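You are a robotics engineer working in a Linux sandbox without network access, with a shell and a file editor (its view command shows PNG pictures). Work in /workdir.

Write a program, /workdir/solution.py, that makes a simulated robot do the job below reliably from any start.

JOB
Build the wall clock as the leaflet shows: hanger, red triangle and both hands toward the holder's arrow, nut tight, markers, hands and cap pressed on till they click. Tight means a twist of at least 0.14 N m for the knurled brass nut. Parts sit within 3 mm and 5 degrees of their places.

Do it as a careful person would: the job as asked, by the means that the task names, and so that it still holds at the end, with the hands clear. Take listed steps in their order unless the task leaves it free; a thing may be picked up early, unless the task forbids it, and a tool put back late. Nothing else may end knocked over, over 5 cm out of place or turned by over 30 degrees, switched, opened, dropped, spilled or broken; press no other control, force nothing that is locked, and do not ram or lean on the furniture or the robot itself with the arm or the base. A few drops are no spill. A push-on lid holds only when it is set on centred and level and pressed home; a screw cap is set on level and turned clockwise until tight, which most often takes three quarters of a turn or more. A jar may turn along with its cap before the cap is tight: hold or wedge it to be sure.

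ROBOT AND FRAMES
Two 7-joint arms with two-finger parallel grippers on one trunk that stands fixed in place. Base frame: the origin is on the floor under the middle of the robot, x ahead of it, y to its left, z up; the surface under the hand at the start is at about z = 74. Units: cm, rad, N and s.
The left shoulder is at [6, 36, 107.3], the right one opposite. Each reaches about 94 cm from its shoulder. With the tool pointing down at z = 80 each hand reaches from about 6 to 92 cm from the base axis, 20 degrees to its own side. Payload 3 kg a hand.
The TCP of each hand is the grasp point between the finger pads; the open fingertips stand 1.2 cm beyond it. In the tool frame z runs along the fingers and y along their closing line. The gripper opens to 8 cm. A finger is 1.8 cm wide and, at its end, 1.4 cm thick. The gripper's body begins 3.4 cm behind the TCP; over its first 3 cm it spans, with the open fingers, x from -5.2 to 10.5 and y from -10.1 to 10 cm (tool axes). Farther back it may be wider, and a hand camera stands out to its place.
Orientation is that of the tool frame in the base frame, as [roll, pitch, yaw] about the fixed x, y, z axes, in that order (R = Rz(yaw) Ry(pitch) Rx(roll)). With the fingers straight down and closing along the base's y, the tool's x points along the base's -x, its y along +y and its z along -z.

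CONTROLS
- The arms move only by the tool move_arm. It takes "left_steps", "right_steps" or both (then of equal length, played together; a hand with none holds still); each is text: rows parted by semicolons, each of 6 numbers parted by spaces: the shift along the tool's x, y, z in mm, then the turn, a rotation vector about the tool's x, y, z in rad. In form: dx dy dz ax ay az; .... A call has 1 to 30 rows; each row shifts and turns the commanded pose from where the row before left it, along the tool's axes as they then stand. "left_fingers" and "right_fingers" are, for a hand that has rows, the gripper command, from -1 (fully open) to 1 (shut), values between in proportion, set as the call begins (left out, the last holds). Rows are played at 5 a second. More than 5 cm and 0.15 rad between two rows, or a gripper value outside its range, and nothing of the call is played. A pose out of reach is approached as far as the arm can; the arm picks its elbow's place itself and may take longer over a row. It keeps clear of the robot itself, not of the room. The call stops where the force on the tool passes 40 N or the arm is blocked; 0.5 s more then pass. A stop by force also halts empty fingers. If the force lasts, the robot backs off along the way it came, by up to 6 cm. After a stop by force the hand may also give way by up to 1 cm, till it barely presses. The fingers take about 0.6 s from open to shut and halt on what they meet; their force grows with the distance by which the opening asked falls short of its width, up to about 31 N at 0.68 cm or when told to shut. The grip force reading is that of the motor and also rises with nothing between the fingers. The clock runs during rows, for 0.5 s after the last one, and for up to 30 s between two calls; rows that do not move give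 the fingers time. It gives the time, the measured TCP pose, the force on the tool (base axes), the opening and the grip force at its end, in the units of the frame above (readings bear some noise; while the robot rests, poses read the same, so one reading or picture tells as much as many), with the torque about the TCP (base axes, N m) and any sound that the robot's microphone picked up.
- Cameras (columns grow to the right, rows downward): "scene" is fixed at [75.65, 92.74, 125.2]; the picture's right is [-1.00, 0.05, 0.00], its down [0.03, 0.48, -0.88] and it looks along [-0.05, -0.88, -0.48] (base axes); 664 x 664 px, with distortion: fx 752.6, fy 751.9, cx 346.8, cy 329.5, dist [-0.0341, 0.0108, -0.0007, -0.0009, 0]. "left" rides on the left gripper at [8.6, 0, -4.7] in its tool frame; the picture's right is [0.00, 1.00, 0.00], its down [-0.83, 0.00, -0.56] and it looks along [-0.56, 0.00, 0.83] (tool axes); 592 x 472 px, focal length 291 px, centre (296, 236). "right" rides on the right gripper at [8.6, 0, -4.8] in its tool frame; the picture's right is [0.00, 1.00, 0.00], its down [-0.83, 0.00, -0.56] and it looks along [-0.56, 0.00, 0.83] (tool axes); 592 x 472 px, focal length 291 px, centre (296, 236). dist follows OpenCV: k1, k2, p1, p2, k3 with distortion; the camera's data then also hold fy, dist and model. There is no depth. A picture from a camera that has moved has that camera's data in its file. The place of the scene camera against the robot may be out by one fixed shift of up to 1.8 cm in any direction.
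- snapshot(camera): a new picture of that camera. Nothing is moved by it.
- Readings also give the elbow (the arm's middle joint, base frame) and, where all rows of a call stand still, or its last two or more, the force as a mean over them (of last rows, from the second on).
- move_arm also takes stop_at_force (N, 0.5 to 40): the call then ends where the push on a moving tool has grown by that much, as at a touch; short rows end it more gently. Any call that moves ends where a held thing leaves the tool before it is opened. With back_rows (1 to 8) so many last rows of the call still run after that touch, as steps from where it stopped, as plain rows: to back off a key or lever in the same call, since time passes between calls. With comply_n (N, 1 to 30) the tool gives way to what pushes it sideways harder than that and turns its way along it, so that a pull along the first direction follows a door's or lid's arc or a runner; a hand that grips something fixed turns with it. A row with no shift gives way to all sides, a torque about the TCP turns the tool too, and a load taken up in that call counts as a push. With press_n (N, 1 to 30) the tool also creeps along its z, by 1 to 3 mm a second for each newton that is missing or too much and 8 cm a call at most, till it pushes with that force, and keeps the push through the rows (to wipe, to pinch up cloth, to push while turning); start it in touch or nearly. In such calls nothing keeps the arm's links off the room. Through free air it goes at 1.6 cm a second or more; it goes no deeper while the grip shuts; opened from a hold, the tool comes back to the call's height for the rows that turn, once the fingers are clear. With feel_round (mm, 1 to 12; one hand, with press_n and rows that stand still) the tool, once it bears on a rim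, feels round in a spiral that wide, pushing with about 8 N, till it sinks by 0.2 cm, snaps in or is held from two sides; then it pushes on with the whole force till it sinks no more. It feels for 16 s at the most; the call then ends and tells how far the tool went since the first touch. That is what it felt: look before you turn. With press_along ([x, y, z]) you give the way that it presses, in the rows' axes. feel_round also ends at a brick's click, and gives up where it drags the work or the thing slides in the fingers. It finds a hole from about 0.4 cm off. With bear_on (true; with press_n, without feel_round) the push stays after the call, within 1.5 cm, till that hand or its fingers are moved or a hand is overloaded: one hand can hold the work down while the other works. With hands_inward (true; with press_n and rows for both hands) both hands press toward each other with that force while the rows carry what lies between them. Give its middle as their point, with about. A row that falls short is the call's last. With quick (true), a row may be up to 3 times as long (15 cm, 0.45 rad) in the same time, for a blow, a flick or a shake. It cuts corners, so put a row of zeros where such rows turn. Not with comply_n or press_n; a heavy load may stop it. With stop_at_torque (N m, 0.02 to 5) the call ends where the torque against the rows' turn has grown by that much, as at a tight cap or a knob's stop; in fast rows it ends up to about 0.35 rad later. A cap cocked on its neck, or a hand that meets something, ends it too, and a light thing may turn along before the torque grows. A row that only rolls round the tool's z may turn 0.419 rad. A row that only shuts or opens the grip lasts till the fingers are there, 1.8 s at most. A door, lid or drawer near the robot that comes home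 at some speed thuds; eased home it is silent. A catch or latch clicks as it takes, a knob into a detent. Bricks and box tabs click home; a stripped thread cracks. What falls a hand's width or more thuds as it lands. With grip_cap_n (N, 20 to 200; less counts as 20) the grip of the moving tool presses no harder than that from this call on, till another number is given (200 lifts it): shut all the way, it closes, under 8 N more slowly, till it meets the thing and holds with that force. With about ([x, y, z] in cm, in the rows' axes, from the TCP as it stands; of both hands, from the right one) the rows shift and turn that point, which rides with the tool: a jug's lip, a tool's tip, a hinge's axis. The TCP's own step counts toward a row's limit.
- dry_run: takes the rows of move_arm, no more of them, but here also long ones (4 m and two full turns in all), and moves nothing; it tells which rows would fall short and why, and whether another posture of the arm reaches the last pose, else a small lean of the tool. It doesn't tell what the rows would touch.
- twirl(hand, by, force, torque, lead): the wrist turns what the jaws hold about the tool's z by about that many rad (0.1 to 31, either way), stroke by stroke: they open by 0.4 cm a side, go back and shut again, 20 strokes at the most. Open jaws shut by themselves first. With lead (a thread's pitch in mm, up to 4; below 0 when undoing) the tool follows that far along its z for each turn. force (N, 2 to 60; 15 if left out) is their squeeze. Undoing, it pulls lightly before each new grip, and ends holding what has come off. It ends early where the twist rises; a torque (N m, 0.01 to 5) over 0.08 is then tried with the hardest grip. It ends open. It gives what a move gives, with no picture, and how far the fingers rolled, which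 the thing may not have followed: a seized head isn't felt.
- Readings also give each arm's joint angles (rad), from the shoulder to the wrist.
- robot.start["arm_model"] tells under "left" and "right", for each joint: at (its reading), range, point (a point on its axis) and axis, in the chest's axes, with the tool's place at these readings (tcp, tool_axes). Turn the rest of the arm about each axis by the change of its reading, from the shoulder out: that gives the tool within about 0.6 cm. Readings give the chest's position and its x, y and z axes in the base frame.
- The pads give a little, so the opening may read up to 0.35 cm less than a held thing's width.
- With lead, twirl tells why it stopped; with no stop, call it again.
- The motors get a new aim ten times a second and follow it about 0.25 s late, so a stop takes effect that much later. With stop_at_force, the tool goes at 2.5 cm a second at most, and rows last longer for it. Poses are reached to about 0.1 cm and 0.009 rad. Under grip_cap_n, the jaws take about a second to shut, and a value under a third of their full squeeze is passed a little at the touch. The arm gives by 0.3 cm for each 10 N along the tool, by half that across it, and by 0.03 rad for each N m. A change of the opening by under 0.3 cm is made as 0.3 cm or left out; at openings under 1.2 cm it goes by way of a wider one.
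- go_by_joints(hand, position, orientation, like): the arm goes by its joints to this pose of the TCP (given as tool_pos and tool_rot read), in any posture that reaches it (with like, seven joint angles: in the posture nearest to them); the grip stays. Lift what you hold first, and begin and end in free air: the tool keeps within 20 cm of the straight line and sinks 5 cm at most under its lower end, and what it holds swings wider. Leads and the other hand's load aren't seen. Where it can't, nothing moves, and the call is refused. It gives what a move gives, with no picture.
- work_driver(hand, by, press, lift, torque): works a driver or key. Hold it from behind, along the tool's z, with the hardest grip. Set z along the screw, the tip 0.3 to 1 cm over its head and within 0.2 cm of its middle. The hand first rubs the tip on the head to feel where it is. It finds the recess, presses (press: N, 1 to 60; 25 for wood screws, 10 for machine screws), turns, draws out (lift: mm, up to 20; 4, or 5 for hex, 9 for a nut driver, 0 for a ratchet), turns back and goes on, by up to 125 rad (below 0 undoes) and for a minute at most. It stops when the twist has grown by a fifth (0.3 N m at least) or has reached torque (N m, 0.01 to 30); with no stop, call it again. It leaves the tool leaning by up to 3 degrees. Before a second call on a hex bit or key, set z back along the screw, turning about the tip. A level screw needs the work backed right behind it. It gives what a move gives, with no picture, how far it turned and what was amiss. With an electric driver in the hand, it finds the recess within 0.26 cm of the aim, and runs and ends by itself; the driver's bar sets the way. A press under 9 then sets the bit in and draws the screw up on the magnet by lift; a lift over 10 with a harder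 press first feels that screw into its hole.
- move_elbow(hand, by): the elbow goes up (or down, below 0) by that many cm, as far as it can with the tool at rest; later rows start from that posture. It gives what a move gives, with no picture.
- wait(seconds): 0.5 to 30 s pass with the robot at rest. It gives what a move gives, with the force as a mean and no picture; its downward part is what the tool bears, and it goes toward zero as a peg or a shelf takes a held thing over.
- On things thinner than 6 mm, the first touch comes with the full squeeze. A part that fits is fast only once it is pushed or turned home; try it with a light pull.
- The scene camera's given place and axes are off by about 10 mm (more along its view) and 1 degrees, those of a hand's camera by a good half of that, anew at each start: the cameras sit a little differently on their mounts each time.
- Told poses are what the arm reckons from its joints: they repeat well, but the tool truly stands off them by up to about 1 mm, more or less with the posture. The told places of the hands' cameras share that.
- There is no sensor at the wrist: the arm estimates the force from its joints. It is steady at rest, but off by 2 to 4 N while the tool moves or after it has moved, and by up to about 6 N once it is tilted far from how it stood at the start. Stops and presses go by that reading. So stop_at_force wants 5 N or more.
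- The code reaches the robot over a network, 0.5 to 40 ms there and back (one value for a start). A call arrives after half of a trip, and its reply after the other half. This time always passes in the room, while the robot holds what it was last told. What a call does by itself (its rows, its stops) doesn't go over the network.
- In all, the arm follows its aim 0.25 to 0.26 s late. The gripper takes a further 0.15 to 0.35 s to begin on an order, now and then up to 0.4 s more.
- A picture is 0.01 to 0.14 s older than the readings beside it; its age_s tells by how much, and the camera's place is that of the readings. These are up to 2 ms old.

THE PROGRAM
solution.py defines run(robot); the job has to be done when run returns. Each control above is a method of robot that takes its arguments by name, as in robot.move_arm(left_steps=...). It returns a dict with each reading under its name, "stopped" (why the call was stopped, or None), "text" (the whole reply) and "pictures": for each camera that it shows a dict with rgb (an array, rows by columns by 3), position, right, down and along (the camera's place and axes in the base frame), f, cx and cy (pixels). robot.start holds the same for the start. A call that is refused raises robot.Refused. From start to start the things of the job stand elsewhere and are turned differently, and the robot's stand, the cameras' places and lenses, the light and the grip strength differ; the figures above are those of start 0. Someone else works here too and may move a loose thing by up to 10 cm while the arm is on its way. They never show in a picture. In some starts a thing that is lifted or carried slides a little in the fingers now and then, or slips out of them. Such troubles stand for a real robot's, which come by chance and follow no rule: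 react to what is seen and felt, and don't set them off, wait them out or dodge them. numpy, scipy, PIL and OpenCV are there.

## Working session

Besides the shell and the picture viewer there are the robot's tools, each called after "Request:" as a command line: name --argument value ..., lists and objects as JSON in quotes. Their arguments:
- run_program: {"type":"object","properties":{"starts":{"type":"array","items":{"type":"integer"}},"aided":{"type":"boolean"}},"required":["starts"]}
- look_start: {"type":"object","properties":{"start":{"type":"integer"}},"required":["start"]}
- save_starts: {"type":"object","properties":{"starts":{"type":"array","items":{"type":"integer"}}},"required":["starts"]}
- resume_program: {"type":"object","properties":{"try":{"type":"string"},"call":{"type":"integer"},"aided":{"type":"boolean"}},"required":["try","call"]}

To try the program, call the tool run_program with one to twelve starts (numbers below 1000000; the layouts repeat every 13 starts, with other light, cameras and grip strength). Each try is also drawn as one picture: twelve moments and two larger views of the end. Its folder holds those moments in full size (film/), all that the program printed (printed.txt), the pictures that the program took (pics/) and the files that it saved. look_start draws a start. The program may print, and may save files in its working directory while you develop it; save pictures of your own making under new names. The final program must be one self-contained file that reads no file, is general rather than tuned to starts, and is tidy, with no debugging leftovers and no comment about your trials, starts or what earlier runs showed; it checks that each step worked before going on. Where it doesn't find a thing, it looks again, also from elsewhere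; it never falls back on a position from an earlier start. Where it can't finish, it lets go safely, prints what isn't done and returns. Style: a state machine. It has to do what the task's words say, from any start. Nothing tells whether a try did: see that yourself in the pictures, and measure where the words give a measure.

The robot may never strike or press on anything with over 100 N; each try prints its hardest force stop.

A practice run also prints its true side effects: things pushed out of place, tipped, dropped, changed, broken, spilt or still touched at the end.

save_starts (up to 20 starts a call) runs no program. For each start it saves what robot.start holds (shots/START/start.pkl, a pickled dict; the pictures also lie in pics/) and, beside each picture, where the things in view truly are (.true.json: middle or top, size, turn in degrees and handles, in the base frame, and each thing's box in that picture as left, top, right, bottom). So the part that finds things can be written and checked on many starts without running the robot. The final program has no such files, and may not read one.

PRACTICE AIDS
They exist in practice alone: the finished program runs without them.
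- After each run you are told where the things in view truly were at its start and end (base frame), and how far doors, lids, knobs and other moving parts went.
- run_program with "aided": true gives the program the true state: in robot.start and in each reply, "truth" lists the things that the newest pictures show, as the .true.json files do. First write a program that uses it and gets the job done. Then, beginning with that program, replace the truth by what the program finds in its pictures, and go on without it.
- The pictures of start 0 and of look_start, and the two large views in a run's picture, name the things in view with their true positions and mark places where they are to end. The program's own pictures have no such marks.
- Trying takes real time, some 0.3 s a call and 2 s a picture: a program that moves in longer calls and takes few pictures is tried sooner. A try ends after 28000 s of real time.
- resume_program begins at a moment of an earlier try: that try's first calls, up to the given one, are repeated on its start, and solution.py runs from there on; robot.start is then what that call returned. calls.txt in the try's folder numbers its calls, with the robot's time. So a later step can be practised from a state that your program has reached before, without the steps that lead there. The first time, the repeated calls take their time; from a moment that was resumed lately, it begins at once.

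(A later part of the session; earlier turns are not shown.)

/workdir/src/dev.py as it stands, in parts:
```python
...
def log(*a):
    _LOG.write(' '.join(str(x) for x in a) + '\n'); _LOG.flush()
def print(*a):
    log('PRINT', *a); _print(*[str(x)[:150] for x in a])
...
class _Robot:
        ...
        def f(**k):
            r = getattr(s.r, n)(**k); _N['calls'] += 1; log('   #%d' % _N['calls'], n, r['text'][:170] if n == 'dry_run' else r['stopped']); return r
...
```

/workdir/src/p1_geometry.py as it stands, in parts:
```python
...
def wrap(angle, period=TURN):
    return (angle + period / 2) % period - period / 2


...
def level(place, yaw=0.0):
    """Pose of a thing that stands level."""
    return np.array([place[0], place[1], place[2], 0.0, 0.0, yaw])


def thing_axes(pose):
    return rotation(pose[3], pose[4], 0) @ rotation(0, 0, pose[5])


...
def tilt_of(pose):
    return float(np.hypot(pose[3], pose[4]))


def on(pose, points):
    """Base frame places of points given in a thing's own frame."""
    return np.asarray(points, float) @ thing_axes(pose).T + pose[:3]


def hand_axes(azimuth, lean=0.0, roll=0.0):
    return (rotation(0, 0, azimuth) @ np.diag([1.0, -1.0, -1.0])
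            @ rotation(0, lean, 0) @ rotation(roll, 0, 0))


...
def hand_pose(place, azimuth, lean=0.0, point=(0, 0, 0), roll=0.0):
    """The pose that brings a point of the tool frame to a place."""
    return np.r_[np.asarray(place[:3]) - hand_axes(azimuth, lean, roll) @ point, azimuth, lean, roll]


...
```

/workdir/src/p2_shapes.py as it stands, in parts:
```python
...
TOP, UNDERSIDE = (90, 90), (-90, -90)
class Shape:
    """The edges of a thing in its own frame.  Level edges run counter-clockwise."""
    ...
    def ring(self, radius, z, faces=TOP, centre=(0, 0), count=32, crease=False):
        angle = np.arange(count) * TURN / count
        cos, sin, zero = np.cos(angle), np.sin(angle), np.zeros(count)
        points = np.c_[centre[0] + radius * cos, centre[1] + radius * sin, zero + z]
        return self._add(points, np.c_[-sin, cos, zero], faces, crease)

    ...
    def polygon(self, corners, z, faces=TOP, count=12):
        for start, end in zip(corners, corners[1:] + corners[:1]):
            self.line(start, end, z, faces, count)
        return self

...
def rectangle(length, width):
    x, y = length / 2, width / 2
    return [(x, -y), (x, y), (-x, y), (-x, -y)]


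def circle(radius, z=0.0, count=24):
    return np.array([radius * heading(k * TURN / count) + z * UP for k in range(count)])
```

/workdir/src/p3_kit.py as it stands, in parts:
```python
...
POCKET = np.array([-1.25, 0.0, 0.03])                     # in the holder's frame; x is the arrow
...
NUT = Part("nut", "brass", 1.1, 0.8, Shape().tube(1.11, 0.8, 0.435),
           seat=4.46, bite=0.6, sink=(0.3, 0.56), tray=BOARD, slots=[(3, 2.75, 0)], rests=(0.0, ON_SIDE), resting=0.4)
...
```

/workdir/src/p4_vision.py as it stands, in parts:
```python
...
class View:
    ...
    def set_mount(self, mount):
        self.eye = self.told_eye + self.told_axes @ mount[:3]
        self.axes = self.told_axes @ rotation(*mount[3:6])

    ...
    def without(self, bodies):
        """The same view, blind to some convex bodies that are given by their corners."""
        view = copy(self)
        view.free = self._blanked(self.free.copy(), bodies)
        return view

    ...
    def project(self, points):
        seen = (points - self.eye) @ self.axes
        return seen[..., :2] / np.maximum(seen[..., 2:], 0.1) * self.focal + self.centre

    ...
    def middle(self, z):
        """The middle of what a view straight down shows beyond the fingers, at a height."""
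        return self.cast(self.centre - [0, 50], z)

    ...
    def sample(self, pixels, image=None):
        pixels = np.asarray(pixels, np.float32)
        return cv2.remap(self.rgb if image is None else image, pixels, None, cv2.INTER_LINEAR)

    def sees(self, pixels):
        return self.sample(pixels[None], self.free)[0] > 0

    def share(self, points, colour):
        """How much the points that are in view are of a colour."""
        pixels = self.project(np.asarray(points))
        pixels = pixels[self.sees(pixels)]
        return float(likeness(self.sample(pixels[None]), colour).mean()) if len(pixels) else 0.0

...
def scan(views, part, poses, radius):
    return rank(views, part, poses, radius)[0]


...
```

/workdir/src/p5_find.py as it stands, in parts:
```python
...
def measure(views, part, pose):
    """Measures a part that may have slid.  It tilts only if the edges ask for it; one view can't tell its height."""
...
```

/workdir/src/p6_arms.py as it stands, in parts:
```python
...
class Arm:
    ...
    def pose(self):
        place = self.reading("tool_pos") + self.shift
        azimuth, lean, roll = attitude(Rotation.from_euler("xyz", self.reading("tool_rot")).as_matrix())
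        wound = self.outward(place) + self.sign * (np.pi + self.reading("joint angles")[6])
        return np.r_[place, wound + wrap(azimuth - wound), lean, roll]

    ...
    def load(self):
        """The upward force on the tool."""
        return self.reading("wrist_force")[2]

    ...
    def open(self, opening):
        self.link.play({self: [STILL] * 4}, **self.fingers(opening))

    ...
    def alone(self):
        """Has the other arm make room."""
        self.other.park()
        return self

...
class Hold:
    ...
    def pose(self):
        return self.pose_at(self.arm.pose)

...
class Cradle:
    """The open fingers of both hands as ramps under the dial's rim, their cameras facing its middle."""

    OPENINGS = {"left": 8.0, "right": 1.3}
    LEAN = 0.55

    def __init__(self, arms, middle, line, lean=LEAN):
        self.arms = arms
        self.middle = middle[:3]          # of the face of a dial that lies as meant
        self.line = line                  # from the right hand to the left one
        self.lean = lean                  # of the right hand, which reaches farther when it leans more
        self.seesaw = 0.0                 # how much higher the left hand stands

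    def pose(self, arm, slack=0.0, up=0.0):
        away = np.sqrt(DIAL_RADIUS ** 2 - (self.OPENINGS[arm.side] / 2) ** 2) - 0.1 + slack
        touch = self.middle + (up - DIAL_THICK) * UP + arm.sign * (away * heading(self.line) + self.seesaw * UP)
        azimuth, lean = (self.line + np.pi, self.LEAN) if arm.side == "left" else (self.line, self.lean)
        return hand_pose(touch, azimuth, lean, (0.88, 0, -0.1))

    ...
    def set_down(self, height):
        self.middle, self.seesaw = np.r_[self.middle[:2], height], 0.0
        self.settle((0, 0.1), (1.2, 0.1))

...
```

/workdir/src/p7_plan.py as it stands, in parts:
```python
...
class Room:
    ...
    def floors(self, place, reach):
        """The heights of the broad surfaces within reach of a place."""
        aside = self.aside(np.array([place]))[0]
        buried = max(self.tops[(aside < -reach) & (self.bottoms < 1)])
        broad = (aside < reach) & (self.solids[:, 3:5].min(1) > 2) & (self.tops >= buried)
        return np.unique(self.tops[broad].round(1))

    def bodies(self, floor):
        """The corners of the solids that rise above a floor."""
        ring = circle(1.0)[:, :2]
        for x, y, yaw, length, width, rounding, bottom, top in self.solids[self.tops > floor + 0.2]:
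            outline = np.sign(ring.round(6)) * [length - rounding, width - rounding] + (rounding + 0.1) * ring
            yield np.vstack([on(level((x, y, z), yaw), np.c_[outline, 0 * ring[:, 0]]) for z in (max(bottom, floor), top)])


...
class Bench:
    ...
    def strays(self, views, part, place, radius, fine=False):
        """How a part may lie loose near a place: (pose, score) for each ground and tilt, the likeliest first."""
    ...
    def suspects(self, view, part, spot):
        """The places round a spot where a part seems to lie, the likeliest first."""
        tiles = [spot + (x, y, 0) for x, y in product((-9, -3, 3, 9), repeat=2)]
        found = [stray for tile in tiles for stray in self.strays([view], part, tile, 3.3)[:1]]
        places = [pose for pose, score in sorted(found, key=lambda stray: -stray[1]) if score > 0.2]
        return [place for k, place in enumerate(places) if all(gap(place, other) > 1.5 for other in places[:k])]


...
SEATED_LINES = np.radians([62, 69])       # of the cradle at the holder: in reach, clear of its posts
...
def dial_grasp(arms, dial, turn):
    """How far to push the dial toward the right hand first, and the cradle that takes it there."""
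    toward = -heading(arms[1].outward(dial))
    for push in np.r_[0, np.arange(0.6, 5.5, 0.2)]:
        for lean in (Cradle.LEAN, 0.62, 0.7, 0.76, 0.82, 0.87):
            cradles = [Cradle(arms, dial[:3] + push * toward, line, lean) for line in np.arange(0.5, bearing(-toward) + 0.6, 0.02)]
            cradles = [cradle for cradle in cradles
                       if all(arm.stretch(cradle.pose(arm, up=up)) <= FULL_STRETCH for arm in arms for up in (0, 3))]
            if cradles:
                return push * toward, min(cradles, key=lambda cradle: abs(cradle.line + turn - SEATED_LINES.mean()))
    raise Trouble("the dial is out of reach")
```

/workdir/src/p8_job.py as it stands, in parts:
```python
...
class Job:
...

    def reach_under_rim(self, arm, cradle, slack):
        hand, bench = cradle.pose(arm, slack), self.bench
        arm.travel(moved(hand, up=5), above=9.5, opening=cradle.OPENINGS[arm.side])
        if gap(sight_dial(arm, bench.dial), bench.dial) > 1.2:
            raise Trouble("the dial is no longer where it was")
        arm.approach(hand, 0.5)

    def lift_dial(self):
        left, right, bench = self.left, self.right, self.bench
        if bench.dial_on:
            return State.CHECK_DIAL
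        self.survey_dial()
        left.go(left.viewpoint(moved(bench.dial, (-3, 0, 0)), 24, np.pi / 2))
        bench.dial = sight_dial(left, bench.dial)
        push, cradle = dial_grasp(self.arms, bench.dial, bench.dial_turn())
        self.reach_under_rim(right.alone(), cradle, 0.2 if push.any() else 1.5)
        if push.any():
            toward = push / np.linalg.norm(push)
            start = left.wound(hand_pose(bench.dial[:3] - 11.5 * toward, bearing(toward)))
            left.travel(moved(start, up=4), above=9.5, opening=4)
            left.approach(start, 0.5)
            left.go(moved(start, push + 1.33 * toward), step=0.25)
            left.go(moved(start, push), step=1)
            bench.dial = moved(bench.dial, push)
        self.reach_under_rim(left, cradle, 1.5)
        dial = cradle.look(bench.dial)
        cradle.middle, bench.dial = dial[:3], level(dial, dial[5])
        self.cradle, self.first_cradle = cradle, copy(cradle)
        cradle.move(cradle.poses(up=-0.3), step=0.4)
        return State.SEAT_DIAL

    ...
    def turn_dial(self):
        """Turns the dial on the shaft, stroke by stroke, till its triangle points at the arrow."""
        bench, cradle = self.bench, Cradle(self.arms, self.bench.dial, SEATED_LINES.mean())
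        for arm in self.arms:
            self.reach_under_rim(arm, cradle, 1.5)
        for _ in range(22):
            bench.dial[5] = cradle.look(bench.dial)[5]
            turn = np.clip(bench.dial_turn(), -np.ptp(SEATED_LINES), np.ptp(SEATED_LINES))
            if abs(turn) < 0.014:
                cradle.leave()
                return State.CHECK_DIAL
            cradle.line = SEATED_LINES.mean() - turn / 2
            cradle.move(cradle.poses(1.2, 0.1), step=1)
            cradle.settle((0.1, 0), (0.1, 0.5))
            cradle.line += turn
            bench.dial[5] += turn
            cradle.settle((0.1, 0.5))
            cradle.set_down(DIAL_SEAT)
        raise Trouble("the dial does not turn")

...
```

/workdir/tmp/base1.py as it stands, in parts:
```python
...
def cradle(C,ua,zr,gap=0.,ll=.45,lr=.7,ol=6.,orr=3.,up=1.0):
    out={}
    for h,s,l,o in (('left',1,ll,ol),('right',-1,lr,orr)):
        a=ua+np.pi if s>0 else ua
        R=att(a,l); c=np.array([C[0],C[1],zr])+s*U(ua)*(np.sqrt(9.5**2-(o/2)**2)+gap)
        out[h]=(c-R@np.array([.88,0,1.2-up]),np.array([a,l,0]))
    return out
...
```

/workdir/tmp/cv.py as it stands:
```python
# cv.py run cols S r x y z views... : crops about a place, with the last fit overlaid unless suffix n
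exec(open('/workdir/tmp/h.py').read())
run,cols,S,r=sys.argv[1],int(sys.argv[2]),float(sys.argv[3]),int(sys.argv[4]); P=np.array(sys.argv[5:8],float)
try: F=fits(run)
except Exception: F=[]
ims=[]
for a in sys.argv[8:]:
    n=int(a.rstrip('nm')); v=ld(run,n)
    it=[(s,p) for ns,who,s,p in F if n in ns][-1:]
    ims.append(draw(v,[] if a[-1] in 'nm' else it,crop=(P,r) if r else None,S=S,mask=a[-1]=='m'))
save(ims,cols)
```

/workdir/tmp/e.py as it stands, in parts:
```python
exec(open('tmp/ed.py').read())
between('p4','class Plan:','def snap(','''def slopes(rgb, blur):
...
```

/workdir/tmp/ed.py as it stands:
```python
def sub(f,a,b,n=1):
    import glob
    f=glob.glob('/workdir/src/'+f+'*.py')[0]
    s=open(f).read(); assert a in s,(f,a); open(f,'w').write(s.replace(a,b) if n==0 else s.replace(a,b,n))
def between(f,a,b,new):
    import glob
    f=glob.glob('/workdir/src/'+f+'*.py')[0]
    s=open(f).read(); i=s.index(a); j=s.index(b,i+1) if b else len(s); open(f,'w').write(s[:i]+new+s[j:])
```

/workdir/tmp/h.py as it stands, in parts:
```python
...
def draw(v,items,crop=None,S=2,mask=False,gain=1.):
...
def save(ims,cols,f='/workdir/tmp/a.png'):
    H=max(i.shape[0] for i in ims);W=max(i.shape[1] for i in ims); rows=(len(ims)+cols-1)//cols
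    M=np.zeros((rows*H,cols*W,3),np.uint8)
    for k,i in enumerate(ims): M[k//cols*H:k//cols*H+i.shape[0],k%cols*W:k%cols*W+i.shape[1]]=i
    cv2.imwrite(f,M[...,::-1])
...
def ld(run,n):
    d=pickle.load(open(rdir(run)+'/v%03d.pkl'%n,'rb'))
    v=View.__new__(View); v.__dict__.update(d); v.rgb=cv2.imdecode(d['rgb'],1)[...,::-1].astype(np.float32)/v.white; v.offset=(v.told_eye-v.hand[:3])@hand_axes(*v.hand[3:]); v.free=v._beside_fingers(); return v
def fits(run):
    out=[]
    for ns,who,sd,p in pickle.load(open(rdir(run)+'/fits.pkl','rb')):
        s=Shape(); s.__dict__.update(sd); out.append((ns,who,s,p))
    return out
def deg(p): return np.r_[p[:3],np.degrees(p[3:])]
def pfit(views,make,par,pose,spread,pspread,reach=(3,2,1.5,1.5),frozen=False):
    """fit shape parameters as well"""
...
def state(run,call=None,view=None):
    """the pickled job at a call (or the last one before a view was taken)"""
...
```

View /workdir/tmp/a.png

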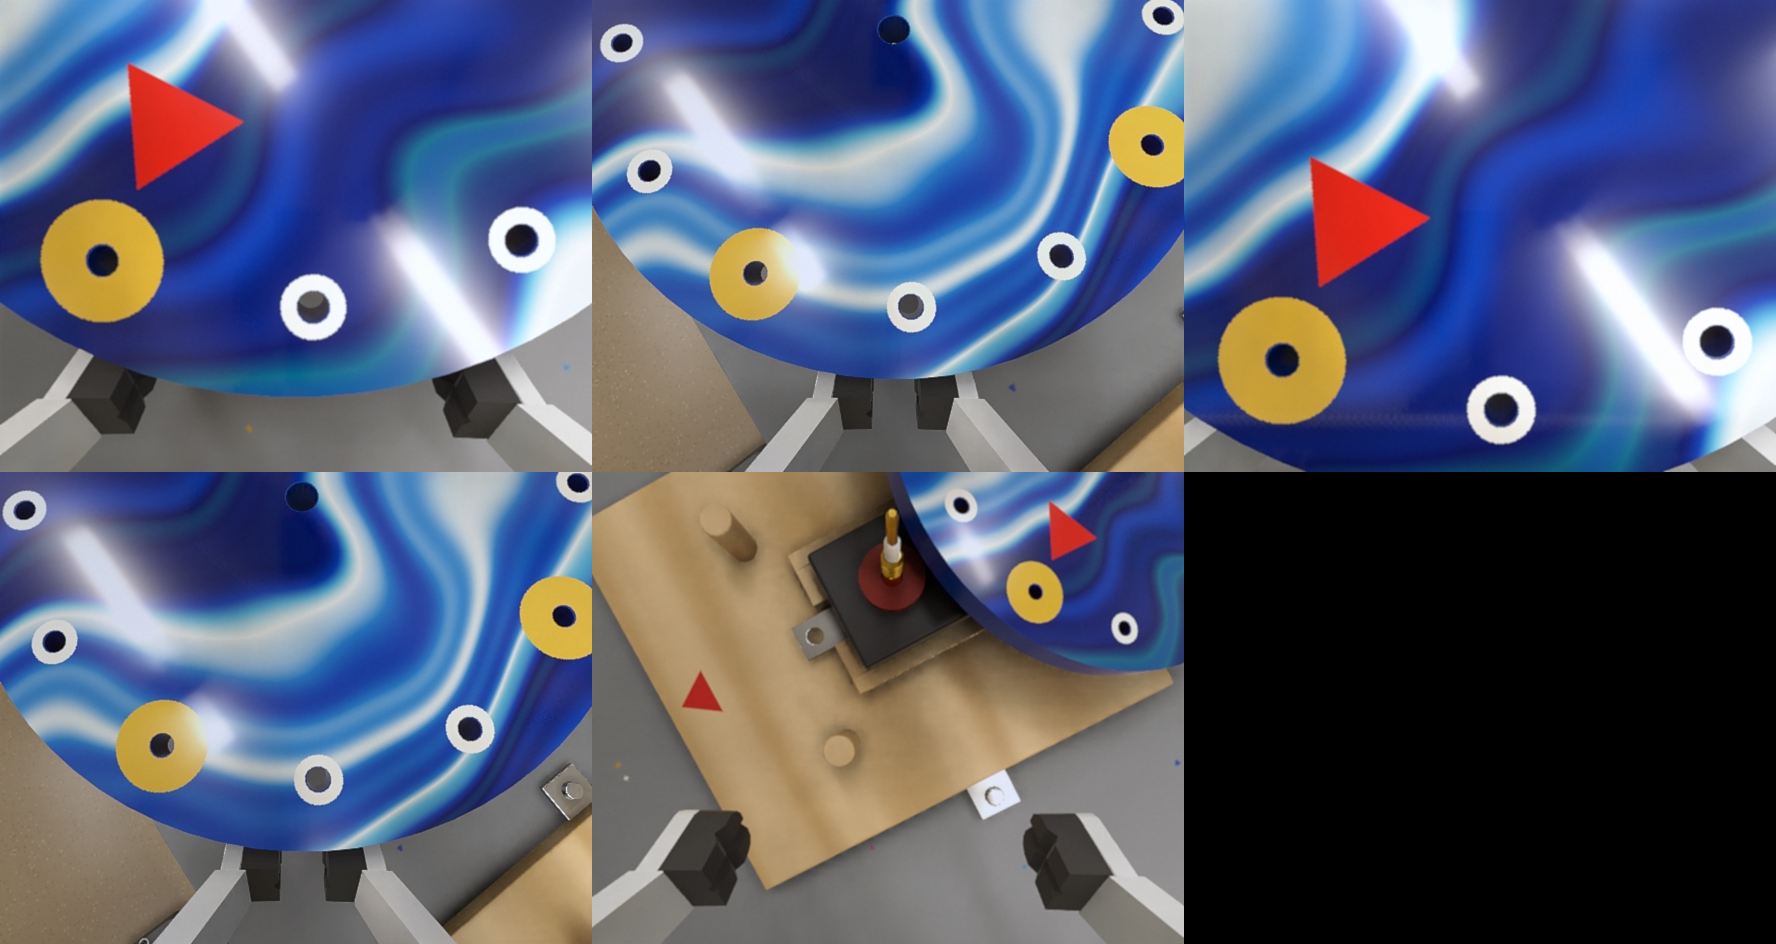

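```bash
cd /workdir && ls runs/035_start20/film | head -20; sed -n 170,182p runs/035_start20/calls.txt | cut -c1-260; for r in 027_start20 033_start14 033_start15 033_start16 033_start18 033_start19 035_start13 035_start22; do echo $r; awk '/STATE seat_dial/{c=1} /STATE check_dial/{c=0} c==1' runs/$r/log.txt | grep "FIT\|#" | head -9 | cut -c1-130 | sed -n '1,4p;8,9p'; done
```

```text
00_0s.png
01_28s.png
02_46s.png
03_76s.png
04_105s.png
05_134s.png
06_161s.png
07_205s.png
08_266s.png
09_335s.png
10_394s.png
11_471s.png
170 330.4 s move_arm
171 330.4 s snapshot
172 330.6 s snapshot
173 332.6 s move_arm
174 334.9 s move_arm
175 334.9 s snapshot
176 335.1 s snapshot
177 341.8 s move_arm
178 342.6 s move_arm
179 342.6 s snapshot
180 343.9 s move_arm
181 343.9 s snapshot
182 345.2 s move_arm
027_start20
033_start14
   #114 l 9 [68.52 45.16  8.24] F [ 0.5  4.4 -0.1] tz 0.19 op 8.0 0.1
   #114 r 9 [60.26 28.08  8.09] F [-3.2 -1.5 -3.3] tz -0.33 op 1.29 1.0
   FIT sight_dial [44] [64.58 36.99 10.09  1.16 -0.04 -1.94] d [-0.11 -0.01  0.09  1.16 -0.04 -0.01] 0.98 T dial [64.6, 37.1, 83.5
   FIT sight_dial [45] [64.62 36.97 10.19  1.82 -0.32 -2.04] d [ 0.02 -0.01  0.19  1.82 -0.32 -0.11] 0.97 T dial [64.6, 37.1, 83.5
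   FIT sight_dial [47] [72.94 15.06 10.23  0.68 -0.82 -0.58] d [-0.01  0.04  0.23  0.68 -0.82  0.48] 0.97 T dial [72.9, 15.1, 83.6
   #120 l 5 [76.9 23.3  7.4] F [0.5 7.7 1.1] tz -0.01 op 8.0 0.1 stop_at_force=14
033_start15
   #118 l 9 [71.13 49.67  8.17] F [-0.4  2.2 -1.9] tz 0.06 op 8.0 0.0
   #118 r 9 [59.35 34.94  7.96] F [-2.2 -3.5 -3.1] tz -0.02 op 1.33 0.4
   FIT sight_dial [44] [ 65.52  42.46  10.05  -1.     0.78 -38.39] d [ 0.06  0.02  0.05 -1.    0.78  0.48] 0.89 T dial [65.5, 42.5
   FIT sight_dial [45] [ 65.48  42.46   9.97  -0.43   0.48 -38.45] d [ 0.02  0.03 -0.03 -0.43  0.48  0.43] 0.96 T dial [65.5, 42.5
   #122 r 1 [69.26  5.64  8.07] F [-1.3 -5.2 -1.4] tz -0.05 op 1.33 0.1
   FIT sight_dial [46] [ 72.99  14.85   9.84  -1.71   0.27 -21.07] d [-0.13  0.08 -0.16 -1.71  0.27  0.37] 0.97 T dial [72.9, 14.8
033_start16
   #118 l 9 [69.1  44.29  8.21] F [ 1.4  0.6 -4.2] tz -0.18 op 7.99 0.6
   #118 r 9 [52.2  35.19  8.1 ] F [-0.4 -2.7 -3.5] tz -0.03 op 1.27 0.8
   FIT sight_dial [45] [ 61.05  39.91  10.01   0.44  -0.15 -45.62] d [-0.03  0.05  0.01  0.44 -0.15 -0.6 ] 0.98 T dial [61.0, 40.0
   FIT sight_dial [46] [ 61.08  39.95  10.     0.76  -0.47 -45.8 ] d [-0.02 -0.08  0.    0.76 -0.47 -0.79] 0.99 T dial [61.0, 40.0
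   #122 r 2 [69.7   5.71  8.27] F [-1.2 -4.4 -1.8] tz 0.21 op 1.27 0.0
   FIT sight_dial [47] [73.22 15.07  9.93 -0.9   0.97 -4.42] d [-0.01  0.05 -0.07 -0.9   0.97  0.25] 0.98 T dial [73.2, 15.1, 83.3
033_start18
   #114 l 9 [72.23 43.6   8.14] F [ 3.4  0.3 -1.3] tz -0.26 op 7.99 0.0
   #114 r 9 [55.41 34.32  8.07] F [-2.5  0.5 -3.3] tz -0.19 op 1.27 0.0
   FIT sight_dial [44] [ 64.15  39.28   9.91  -0.28  -0.64 -39.24] d [-0.01  0.05 -0.09 -0.28 -0.64 -0.26] 0.98 T dial [64.2, 39.2
   FIT sight_dial [45] [ 64.19  39.26   9.92  -0.08  -0.89 -39.37] d [ 0.04 -0.06 -0.08 -0.08 -0.89 -0.39] 0.98 T dial [64.2, 39.2
   FIT sight_dial [47] [72.96 15.04  9.8  -0.52 -0.19 -0.87] d [ 0.03 -0.07 -0.2  -0.52 -0.19  0.24] 0.97 T dial [73.0, 15.0, 83.2
   #120 l 4 [76.68 23.63  7.82] F [ 3.6  5.7 -0.4] tz -0.19 op 7.99 0.1 stop_at_force=14
033_start19
   #161 l 9 [67.65 50.39  8.19] F [ 1.2 -0.6  1. ] tz 0.09 op 7.99 0.1
   #161 r 9 [55.8  35.54  8.19] F [ 0.4 -0.2 -1. ] tz 0.21 op 1.32 0.0
   FIT sight_dial [57] [ 62.07  43.51   9.94   1.46  -0.9  -14.91] d [-0.01 -0.01 -0.06  1.46 -0.9  -0.07] 0.99 T dial [62.1, 43.6
   FIT sight_dial [58] [ 62.09  43.47   9.94   1.89  -1.15 -14.94] d [-0.1   0.09 -0.06  1.89 -1.15 -0.11] 0.99 T dial [62.1, 43.6
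   #165 r 3 [69.03  6.14  8.24] F [ 0.  -1.6  3.1] tz 0.25 op 1.32 0.0
   FIT sight_dial [59] [73.24 15.51  9.79  1.7  -1.09 -1.16] d [-0.02  0.03 -0.21  1.7  -1.09 -0.13] 0.98 T dial [73.3, 15.6, 83.2
035_start13
   #155 l 9 [66.9  50.66  8.4 ] F [ 0.6  1.2 -2.8] tz -0.1 op 8.0 0.3
   #155 r 9 [59.5  32.82  8.38] F [ 1.  -4.7 -3.1] tz 0.17 op 1.27 0.3
   FIT sight_dial [56] [63.43 42.1  10.11 -0.45  0.79  6.52] d [ 0.05 -0.01  0.11 -0.45  0.79  0.33] 0.99 T dial [63.3, 42.1, 83.5
   FIT sight_dial [57] [63.36 42.09 10.08 -0.23  0.6   6.48] d [-0.06  0.02  0.08 -0.23  0.6   0.29] 0.98 T dial [63.3, 42.1, 83.5
   #159 r 1 [68.18  6.04  8.27] F [ 0.6 -5.1 -1.2] tz 0.04 op 1.27 0.0
   FIT sight_dial [58] [73.   14.9   9.9  -1.2   1.    0.95] d [-0.03  0.04 -0.1  -1.2   1.    0.37] 0.99 T dial [72.9, 14.9, 83.2
035_start22
   #153 l 9 [64.16 52.63  8.48] F [ 0.9  3.9 -0.8] tz 0.06 op 8.0 0.7
   #153 r 9 [53.66 36.25  8.41] F [-1.7 -2.8 -3.9] tz -0.19 op 1.27 0.1
   FIT sight_dial [56] [59.15 44.83 10.01  0.01  0.01 -9.71] d [ 0.01 -0.    0.01  0.01  0.01  0.16] 1.00 T dial [59.2, 44.7, 83.4
   FIT sight_dial [57] [59.15 44.74 10.06  0.78 -0.32 -9.8 ] d [-0.02 -0.02  0.06  0.78 -0.32  0.06] 0.99 T dial [59.2, 44.7, 83.4
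   #157 r 5 [69.11  5.65  8.35] F [-4.1 -5.6 -3.7] tz 0.0 op 1.29 0.2
   FIT sight_dial [58] [73.14 15.08  9.94 -1.06 -1.21 -0.28] d [ 0.03 -0.1  -0.06 -1.06 -1.21  0.81] 0.99 T spacer [73.0, 15.1, 77
```

```bash
cd /workdir && cat > tmp/c1.py <<'E'
exec(open('tmp/h.py').read())
import re,os
def contact(v,p):
    rim=(on(p,circle(9.5,-1,1440))-v.hand[:3])@hand_axes(*v.hand[3:])
    rim=rim[np.linalg.norm(rim,axis=1)<8]
    return [rim[np.argmin(abs(rim[:,1]-s*v.opening/2))][[0,2]] for s in (1,-1)]
for d in sorted(sum((glob.glob('runs/%s*'%a) for a in sys.argv[1:]),[])):
    r='%d.%s'%(int(d[5:8]),d.split('start')[1])
    L=open(d+'/log.txt').read()
    if 'STATE seat_dial' not in L: continue
    seg=L.split('STATE seat_dial')[1].split('STATE')[0]
    ns=[int(x) for x in re.findall(r'LOOK v(\d+)',seg)]
    F={f[0][0]:f[3] for f in fits(r) if f[1]=='sight_dial'}
    out=[]
    for n in ns[:4]+ns[-2:]:
        v=ld(r,n); c=contact(v,F[n]); out.append('%s%.2f x%.2f z%5.2f %5.2f'%(v.hand[1]>F[n][1] and 'L' or 'R',v.hand[4],max(c[0][0],c[1][0]),c[0][1],c[1][1]))
    print(r,' | '.join(out))
E
python tmp/c1.py 030 031 033 035
```

```text
30.17 L0.55 x0.70 z-0.79 -0.80 | R0.55 x0.92 z 0.05  0.06 | L0.55 x0.70 z-0.80 -0.84 | R0.55 x0.88 z 0.10  0.09 | L0.55 x0.65 z-0.80 -0.86 | R0.55 x0.90 z 0.01  0.02
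31.14 L0.55 x0.97 z-0.63 -0.46 | R0.70 x0.91 z-0.59 -0.60 | L0.55 x0.90 z-0.65 -0.46 | R0.70 x0.89 z-0.58 -0.62 | L0.55 x0.91 z-0.71 -0.51 | R0.70 x0.87 z-0.53 -0.55
31.16 L0.55 x0.90 z-0.46 -0.46 | R0.70 x0.82 z-0.37 -0.38 | L0.55 x0.94 z-0.01  0.02 | R0.70 x0.89 z-0.42 -0.44 | L0.55 x0.87 z-0.04 -0.01 | R0.69 x0.81 z-0.83 -0.84
31.18 L0.54 x0.91 z-0.42 -0.63 | R0.70 x0.82 z-0.46 -0.42 | L0.55 x0.90 z 0.19 -0.09 | R0.69 x0.85 z-0.49 -0.46 | L0.55 x0.88 z 0.69  0.63 | R0.70 x0.73 z-1.30 -1.29
31.19 L0.55 x0.97 z-0.61 -0.57 | R0.70 x0.90 z-0.54 -0.54 | L0.55 x0.91 z-0.20 -0.47 | R0.70 x0.90 z-0.61 -0.60 | L0.55 x0.97 z-0.03 -0.01 | R0.70 x0.89 z-1.18 -1.19
31.21 L0.55 x0.97 z-0.49 -0.45 | R0.70 x0.86 z-0.65 -0.66 | L0.55 x0.98 z-0.00 -0.24 | R0.70 x0.84 z-0.71 -0.70 | L0.55 x0.97 z-0.05 -0.07 | R0.70 x0.84 z-0.79 -0.78
33.14 L0.55 x0.91 z-0.67 -0.59 | R0.55 x0.90 z-0.39 -0.40 | L0.55 x0.98 z-0.50 -0.58 | R0.55 x0.95 z-0.41 -0.41 | L0.55 x0.66 z-0.82 -0.82 | R0.55 x0.92 z-0.22 -0.21
33.15 L0.55 x0.85 z-0.26 -0.34 | R0.83 x0.85 z-0.57 -0.58 | L0.55 x0.85 z 0.12  0.04 | R0.55 x0.85 z-0.55 -0.54 | L0.55 x0.85 z 0.12  0.05 | R0.55 x0.86 z-0.56 -0.56
33.16 L0.55 x0.93 z-0.44 -0.44 | R0.55 x0.88 z-0.34 -0.34 | L0.55 x0.90 z-0.23 -0.21 | R0.54 x0.86 z-0.36 -0.39 | L0.55 x0.89 z-0.28 -0.24 | R0.55 x0.87 z-0.43 -0.45
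33.18 L0.55 x0.91 z-0.38 -0.39 | R0.55 x0.81 z-0.30 -0.29 | L0.55 x0.88 z-0.01 -0.11 | R0.55 x0.77 z-0.35 -0.35 | L0.54 x0.84 z 0.01 -0.13 | R0.55 x0.81 z-0.44 -0.41
33.19 L0.55 x0.73 z-0.76 -0.73 | R0.55 x0.89 z 0.05  0.04 | L0.55 x0.58 z-0.90 -0.86 | R0.55 x0.89 z 0.33  0.32 | L0.55 x0.59 z-0.89 -0.84 | R0.55 x0.89 z 0.30  0.30
35.13 L0.55 x0.87 z-0.14 -0.11 | R0.55 x0.84 z-0.31 -0.33 | L0.55 x0.87 z 0.14  0.19 | R0.55 x0.80 z-0.32 -0.33 | L0.55 x0.83 z 0.14  0.19 | R0.55 x0.85 z-0.30 -0.31
35.20 L0.55 x0.71 z-0.79 -0.80 | R0.76 x0.87 z 0.25  0.25 | L0.55 x2.27 z 0.52  0.28 | R0.76 x0.87 z 0.25  0.25 | L0.55 x2.27 z 0.52  0.28
35.22 L0.55 x0.83 z-0.09 -0.06 | R0.55 x0.76 z-0.14 -0.15 | L0.55 x0.81 z 0.17 -0.08 | R0.55 x0.82 z-0.17 -0.15 | L0.55 x0.81 z-0.13 -0.12 | R0.55 x0.81 z-0.39 -0.37
```

```bash
cd /workdir && cat > tmp/e1.py <<'E'
exec(open('tmp/ed.py').read())
sub('p6','''    LEAN = 0.55

    def __init__(self, arms, middle, line, lean=LEAN):
        self.arms = arms
''','''    LEAN = 0.55
    NOTCH, RAMP = (0.72, 0, -0.8), (0.88, 0, -0.1)        # behind the pads, and on them

    def __init__(self, arms, middle, line, lean=LEAN, touch=NOTCH):
        self.arms = arms
        self.touch = touch                # where the rim lies on the fingers
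''')
sub('p6','''        touch = self.middle + (up''','''        rim = self.middle + (up''')
sub('p6','hand_pose(touch, azimuth, lean, (0.88, 0, -0.1))','hand_pose(rim, azimuth, lean, self.touch)')
sub('p6','self.middle, self.seesaw = np.r_[self.middle[:2], height], 0.0','self.middle, self.seesaw, self.touch = np.r_[self.middle[:2], height], 0.0, self.RAMP')
sub('p8','Cradle(self.arms, self.bench.dial, SEATED_LINES.mean())','Cradle(self.arms, self.bench.dial, SEATED_LINES.mean(), touch=Cradle.RAMP)')
sub('p8','''    def reach_under_rim(self, arm, cradle, slack):
        hand, bench = cradle.pose(arm, slack), self.bench''','''    def reach_under_rim(self, arm, cradle, slack, up=0.0):
        hand, bench = cradle.pose(arm, slack, up), self.bench''')
sub('p8','self.reach_under_rim(right.alone(), cradle, 0.2 if push.any() else 1.5)','self.reach_under_rim(right.alone(), cradle, 0 if push.any() else 2, -0.3)')
sub('p8','self.reach_under_rim(left, cradle, 1.5)\n        dial =','self.reach_under_rim(left, cradle, 2, -0.3)\n        dial =')
E
python tmp/e1.py; grep -n "reach_under_rim" src/p8*; ls shots 2>/dev/null | head -30 | tr '\n' ' '; cat > tmp/c2.py <<'E'
exec(open('tmp/h.py').read())
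import json
job=state('35.20',view=55)
for s in sorted(glob.glob('shots/*'),key=lambda s:int(s.split('/')[1])):
    T=[t for f in glob.glob(s+'/pics/*true.json') for t in (lambda j: j if isinstance(j,list) else j.get('things',j))(json.load(open(f))) if 'dial' in t['name']]
    if not T: continue
    t=T[0]; d=level((*t['centre'][:2],7),np.radians(t['yaw']+90)); turn=wrap(-np.pi/2-d[5])
    try:
        push,c=dial_grasp(job.arms,d,turn); print(s,t['centre'],t['yaw'],'push %.1f lean %.2f line %.0f end %.0f'%(np.linalg.norm(push),c.lean,np.degrees(c.line),np.degrees(c.line+turn)))
    except Trouble as e: print(s,e)
E
python tmp/c2.py
```

```text
417:    def reach_under_rim(self, arm, cradle, slack, up=0.0):
432:        self.reach_under_rim(right.alone(), cradle, 0 if push.any() else 2, -0.3)
441:        self.reach_under_rim(left, cradle, 2, -0.3)
498:            self.reach_under_rim(arm, cradle, 1.5)
0 1 10 11 12 2 3 4 5 6 7 8 9 shots/0 [63.3, 42.1, 80.5] -84.0 push 0.0 lean 0.55 line 57 end -39
shots/1 [64.6, 37.0, 80.5] -92.0 push 0.0 lean 0.55 line 84 end -4
shots/2 [66.9, 44.7, 80.5] -129.0 push 3.2 lean 0.76 line 57 end 6
shots/3 [61.0, 40.0, 80.5] -135.0 push 0.0 lean 0.55 line 86 end 41
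shots/4 [64.9, 35.5, 80.5] -94.0 push 0.0 lean 0.55 line 85 end -1
shots/5 [64.2, 39.2, 80.5] -129.0 push 0.0 lean 0.55 line 77 end 26
shots/6 [62.0, 43.3, 80.5] -105.0 push 0.0 lean 0.62 line 65 end -10
shots/7 [68.3, 45.7, 80.5] -63.0 push 4.8 lean 0.76 line 55 end -62
shots/8 [66.0, 41.6, 80.5] -99.0 push 0.6 lean 0.70 line 62 end -19
shots/9 [59.2, 44.7, 80.5] -100.0 push 0.0 lean 0.55 line 65 end -15
shots/10 [66.5, 47.3, 80.5] -125.0 push 5.0 lean 0.76 line 56 end 1
shots/11 [65.7, 46.4, 80.5] -111.0 push 3.8 lean 0.76 line 56 end -13
shots/12 [64.5, 40.4, 80.5] -70.0 push 0.0 lean 0.55 line 68 end -42
```

```bash
cd /workdir && sed -i 's/np.arange(0.6, 5.5, 0.2)/np.arange(0.6, 6.7, 0.2)/' src/p7_plan.py; grep -n "INJECT nut" runs/035_start22/log.txt; awk '/INJECT nut/{c=1} c==1' runs/035_start22/log.txt | head -60 | grep -v "err\|FIT sight" | cut -c1-330
```

```text
379:PRINT INJECT nut 16 24 [ 75.29   3.13   5.46  -0.01   0.25 -77.81]
PRINT INJECT nut 16 24 [ 75.29   3.13   5.46  -0.01   0.25 -77.81]
   #208 r 4 [75.18  3.11  6.92] F [-0.7 -0.2 -3.1] tz -0.24 op 3.22 0.0 right=0.2
PRINT nut: injected drop
STATE recover nut call 208 t 347.6
   #209 r 7 [74.06  2.62 14.28] F [ 0.5  0.4 -1.3] tz -0.13 op 3.22 0.1
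STATE find_part nut call 209 t 349.6
   #210 r 11 [ 61.38 -10.19  35.13] F [ 1.   0.8 -1.3] tz -0.15 op 7.98 0.0 right=-1.0
   LOOK v078 right [ 61.43 -10.13  35.13  -0.34  34.49   0.38]
   MOVED knurled brass nut [75.4, 3.1, 74.4] -81.0 0
   FIT find_board [78] [ 77.72 -18.64   0.83   0.     0.    80.53] d [-0.01 -0.05  0.03  0.    0.   -0.47] 1.00 
   FIT find_board [78] [ 60.23 -14.25   1.45   0.     0.   -88.6 ] d [-0.14 -0.15  0.05  0.    0.    1.4 ] 1.00 
   #212 r 15 [ 50.01 -50.06  28.1 ] F [-0.2  0.1 -0.6] tz -0.12 op 7.98 0.1
   #213 l 30 [63.37 18.42 20.08] F [ 1.3 -0.2  0.7] tz 0.15 op 7.98 0.0 left=-1.0
   #214 l 14 [68.49  6.47 17.03] F [ 1.  -0.8  0.9] tz -0.02 op 7.98 0.2 left=-1.0
   LOOK v079 left [ 68.49   6.47  17.06 -25.61  34.21   0.38]
   #216 l 7 [71.09  6.24  9.43] F [ 1.4 -0.3  0.5] tz -0.05 op 7.98 0.1 left=-1.0
   LOOK v080 left [ 71.09   6.24   9.46 -24.52  34.38  -0.09]
   #218 l 13 [74.84  4.35 10.73] F [-0.8  0.7  0. ] tz 0.07 op 7.98 0.1 left=-1.0
   LOOK v081 left [74.84  4.35 10.76 26.07  6.3  -0.21]
   #220 l 20 [74.96  4.49 16.97] F [-0.3 -0.7  0.4] tz 0.0 op 7.98 0.1 SHORT left hand out of reach, approached as far as the arm can: row 2 (row 2: joint 1 at its end (1 is at the should
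PRINT nut: the left arm fell short
STATE recover nut call 220 t 375.6
   #221 l 2 [74.92  4.45 16.99] F [-1.  -0.4  0.4] tz 0.02 op 7.98 0.0
   #222 go_by_joints None
STATE find_part nut call 222 t 381.5
   #223 l 9 [49.94 50.01 27.96] F [-1.   0.3  1. ] tz -0.05 op 7.98 0.2
   #224 r 15 [ 61.42 -10.05  35.3 ] F [ 0.8  1.1 -0.8] tz -0.31 op 7.98 0.1 right=-1.0
   LOOK v082 right [61.47 -9.99 35.3  -0.11 34.38  0.03]
   FIT find_board [82] [ 77.74 -18.63   0.82   0.     0.    80.52] d [ 0.05  0.04  0.02  0.    0.   -0.48] 1.00 
   FIT find_board [82] [ 60.26 -14.24   1.44   0.     0.   -88.58] d [-0.07 -0.07  0.04  0.    0.    1.42] 1.00 
   #226 r 15 [ 50.06 -50.1   27.99] F [ 0.5 -0.2 -0.4] tz -0.3 op 7.98 0.1
   #227 l 30 [67.37  9.27 18.  ] F [ 0.6 -1.   0.1] tz 0.12 op 7.98 0.1 left=-1.0
   #228 l 5 [68.56  6.46 17.26] F [ 0.7 -0.9 -0.3] tz 0.01 op 7.98 0.0 left=-1.0
   LOOK v083 left [ 68.56   6.46  17.29 -25.32  34.38   0.38]
   #230 l 7 [70.92  6.09  9.4 ] F [-0.2 -0.7  0.3] tz 0.09 op 7.98 0.2 left=-1.0
   LOOK v084 left [ 70.92   6.09   9.43 -24.81  34.61  -0.32]
   #232 l 13 [74.67  4.19 10.69] F [-0.3  0.5  0.9] tz 0.1 op 7.98 0.0 left=-1.0
   LOOK v085 left [74.67  4.19 10.72 26.87  5.73 -0.03]
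   MEAS [84, 85] [ 75.4    4.49   2.01  90.    -0.   -90.  ] d [-0.02 -0.01  0.    0.    0.    0.  ] 0.30 T nut [75.4, 3.1, 74.4] -81.0 0
   SCAN examine [84, 85] [ 75.46   4.49   2.01  90.    -0.   -90.  ] 0.29 T nut [75.4, 3.1, 74.4] -81.0 0
   #234 l 20 [49.87 49.91 28.13] F [-0.5  1.  -0.2] tz 0.09 op 7.98 0.0
   #235 r 14 [ 72.44 -23.4   17.25] F [1.4 0.4 0.2] tz -0.31 op 7.98 0.1 right=-1.0
   LOOK v086 right [ 72.49 -23.34  17.25  10.89  34.38  -0.09]
   #237 r 14 [ 49.92 -50.03  27.94] F [ 0.6  0.1 -1.4] tz -0.02 op 7.98 0.0
   #238 l 17 [68.55  6.44 17.12] F [-0.1  0.1  0. ] tz -0.08 op 7.98 0.1 left=-1.0
   LOOK v087 left [ 68.55   6.44  17.15 -25.32  34.32  -0.21]
   #240 l 7 [70.84  6.07  9.46] F [ 1.6 -0.3 -0.8] tz 0.15 op 7.98 0.1 left=-1.0
   LOOK v088 left [ 70.84   6.07   9.49 -25.1   34.26   0.44]
   #242 l 13 [74.61  4.02 10.62] F [-0.3 -0.3 -1.6] tz 0.11 op 7.98 0.1 left=-1.0
   LOOK v089 left [74.61  4.02 10.65 26.93  5.61 -0.03]
   MEAS [88, 89] [ 75.38   4.46   2.01  90.    -0.   -90.  ] d [-0.04 -0.02  0.    0.    0.    0.  ] 0.41 T nut [75.4, 3.1, 74.4] -81.0 0
   SCAN examine [88, 89] [ 75.45   4.46   2.01  90.    -0.   -90.  ] 0.27 T nut [75.4, 3.1, 74.4] -81.0 0
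   #244 l 20 [50.01 49.97 27.84] F [-1.4  0.5 -0.3] tz 0.01 op 7.98 0.1
   #245 r 14 [ 70.32 -20.44  17.22] F [ 0.   0.6 -1.3] tz -0.27 op 7.98 0.1 right=-1.0
   LOOK v090 right [ 70.37 -20.38  17.22  13.52  34.21  -0.03]
   #247 r 14 [ 50.03 -50.16  27.95] F [ 0.3  0.9 -0.7] tz -0.17 op 7.98 0.1
   #248 l 15 [55.68  7.73 17.42] F [ 1.1 -0.4  1.1] tz -0.04 op 7.98 0.0 left=-1.0
   LOOK v091 left [ 55.68   7.73  17.45 -29.28  34.38  -0.09]
   #250 l 9 [70.13  5.94  9.42] F [ 1.4 -0.1  0.7] tz 0.06 op 7.98 0.1 left=-1.0
   LOOK v092 left [ 70.13   5.94   9.45 -25.32  34.49   0.03]
```

```bash
cd /workdir && python tmp/cv.py 35.22 2 1 0 0 0 0 83n 84n 85n 91n 2>&1 | tail -3
```

```text
(no output)
```

View /workdir/tmp/a.png

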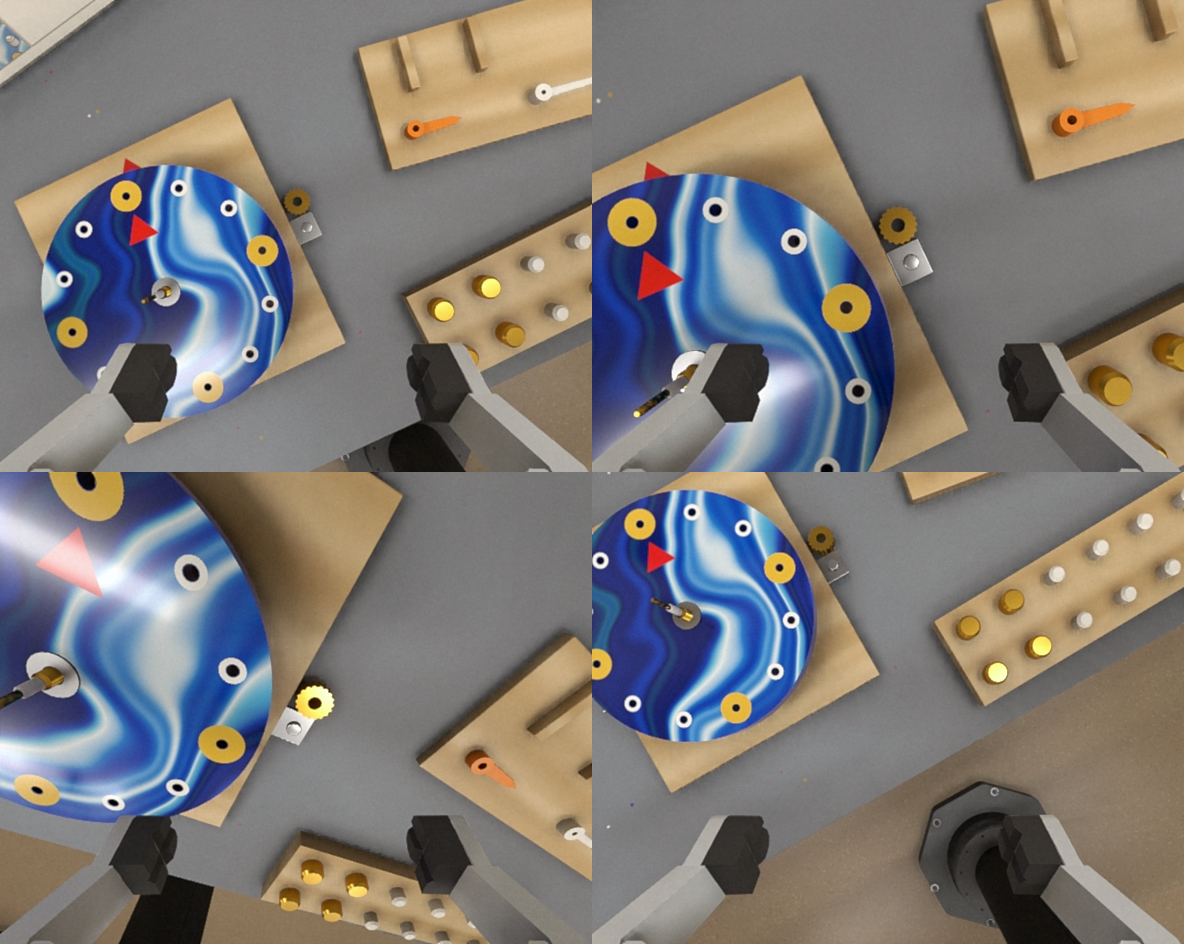

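```bash
cd /workdir && cat > tmp/c3.py <<'E'
exec(open('tmp/h.py').read())
def short(p): return '(%.2f %.2f %.1f t%d)'%(*p[:3],np.degrees(tilt_of(p)))
b=state('35.22',view=84).bench; vs=[ld('35.22',n) for n in (84,85)]
print([short(p) for p in b.suspects(ld('35.22',83),NUT,np.array([75.3,3.1,0]))])
room=b.room(); P=level((75.4,3.1,0))
print(room.floors(P,1.5),room.floors(P,1.1))
print([(short(p),round(s,2)) for p,s in b.strays(vs,NUT,P,1.5,True)])
for v in vs:
    print(scan([v],NUT,[P],0.5),scan([v.without(list(room.bodies(0)))],NUT,[P],0.5),v.share(on(P,NUT.skin),'brass'), v.sample(v.project(on(P,NUT.skin))[None])[0]*v.white)
print(measure(vs,NUT,P))
save([draw(v.without(list(room.bodies(0))),[(NUT.shape,P)],(P,60),5,True) for v in vs],2)
E
python tmp/c3.py
```

```text
['(74.95 4.21 2.0 t90)']
[0.  0.9] [0.]
[('(75.46 4.25 2.0 t90)', 0.3), ('(75.75 3.41 1.1 t90)', 0.13)]
(array([75.463,  3.163,  0.   ,  0.   ,  0.   ,  0.   ]), 0.7615304589271545) (array([75.525,  3.163,  0.   ,  0.   ,  0.   ,  0.   ]), 0.15098145604133606) 1.0 [[133.707  95.758  27.238]
 [128.099  91.826  25.764]
 [132.625  95.187  28.258]
 [139.969 100.076  28.312]
 [154.562 112.     34.781]
 [160.188 116.1    34.994]
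 [152.714 110.719  32.88 ]
 [141.023 100.688  29.73 ]]
(array([75.463,  3.163,  0.   ,  0.   ,  0.   ,  0.   ]), 0.34068092703819275) (array([75.838,  3.225,  0.   ,  0.   ,  0.   ,  0.   ]), 0.0346091166138649) 0.375 [[253.578 254.234 203.328]
 [255.    254.146 156.026]
 [254.9   238.025 105.875]
 [252.51  215.76   81.786]
 [252.684 231.59   99.521]
 [255.    254.282 134.535]
 [255.    255.    177.094]
 [255.    255.    209.688]]
(array([75.438,  3.159,  0.   ,  0.   ,  0.   ,  0.   ]), np.float64(0.8627450980392157))
```

View /workdir/tmp/a.png

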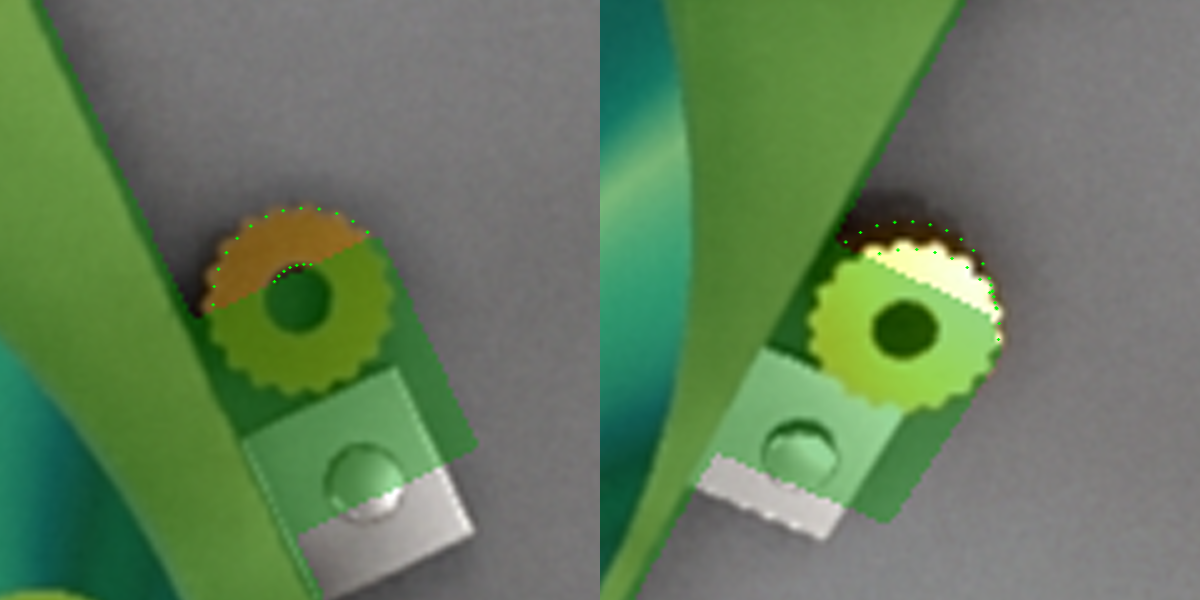

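```bash
cd /workdir && cat > tmp/c4.py <<'E'
exec(open('tmp/h.py').read())
b=state('35.22',view=84).bench
print(deg(b.holder),on(b.holder,POCKET))
H=b.holder
ims=[]
for sgn in (-1,1):
    c=on(H,(-1.25,sgn*11.6,-0.6))
    vs=[ld('35.22',n) for n in list(range(3,13))+[84,85]]
    for v in vs: v.set_mount(state('35.22',view=84).left.mount)
    vs=[v for v in vs if v.sees(v.project(c)[None])[0]]
    mk=lambda l,w,r,h: Shape().polygon(rectangle(l,w),0,TOP,8).ring(r,h,count=12)
    p,par,rms,n=pfit(vs,mk,(2.2,2.2,.55,.2),level(c,H[5]),(.3,.3,.3,0,0,0),(.3,.3,.1,.2),(4,3,2,1.5))
    print(len(vs),(p[:3]-H[:3])@thing_axes(H),p[2],par,rms)
    ims+=[draw(v,[(mk(*par),p)],(p,35),4) for v in (vs[:2]+vs[-2:])]
save(ims,4)
E
python tmp/c4.py
```

```text
[74.324 15.112  0.885  0.     0.     0.047] [73.074 15.111  0.915]
12 [ -1.286 -11.713  -0.638] 0.24656269495507985 [2.315 1.971 0.471 0.289] 0.48456029680931945
9 [-1.286 11.7   -0.644] 0.24077401007876303 [2.332 1.975 0.468 0.315] 0.4577604672714306
```

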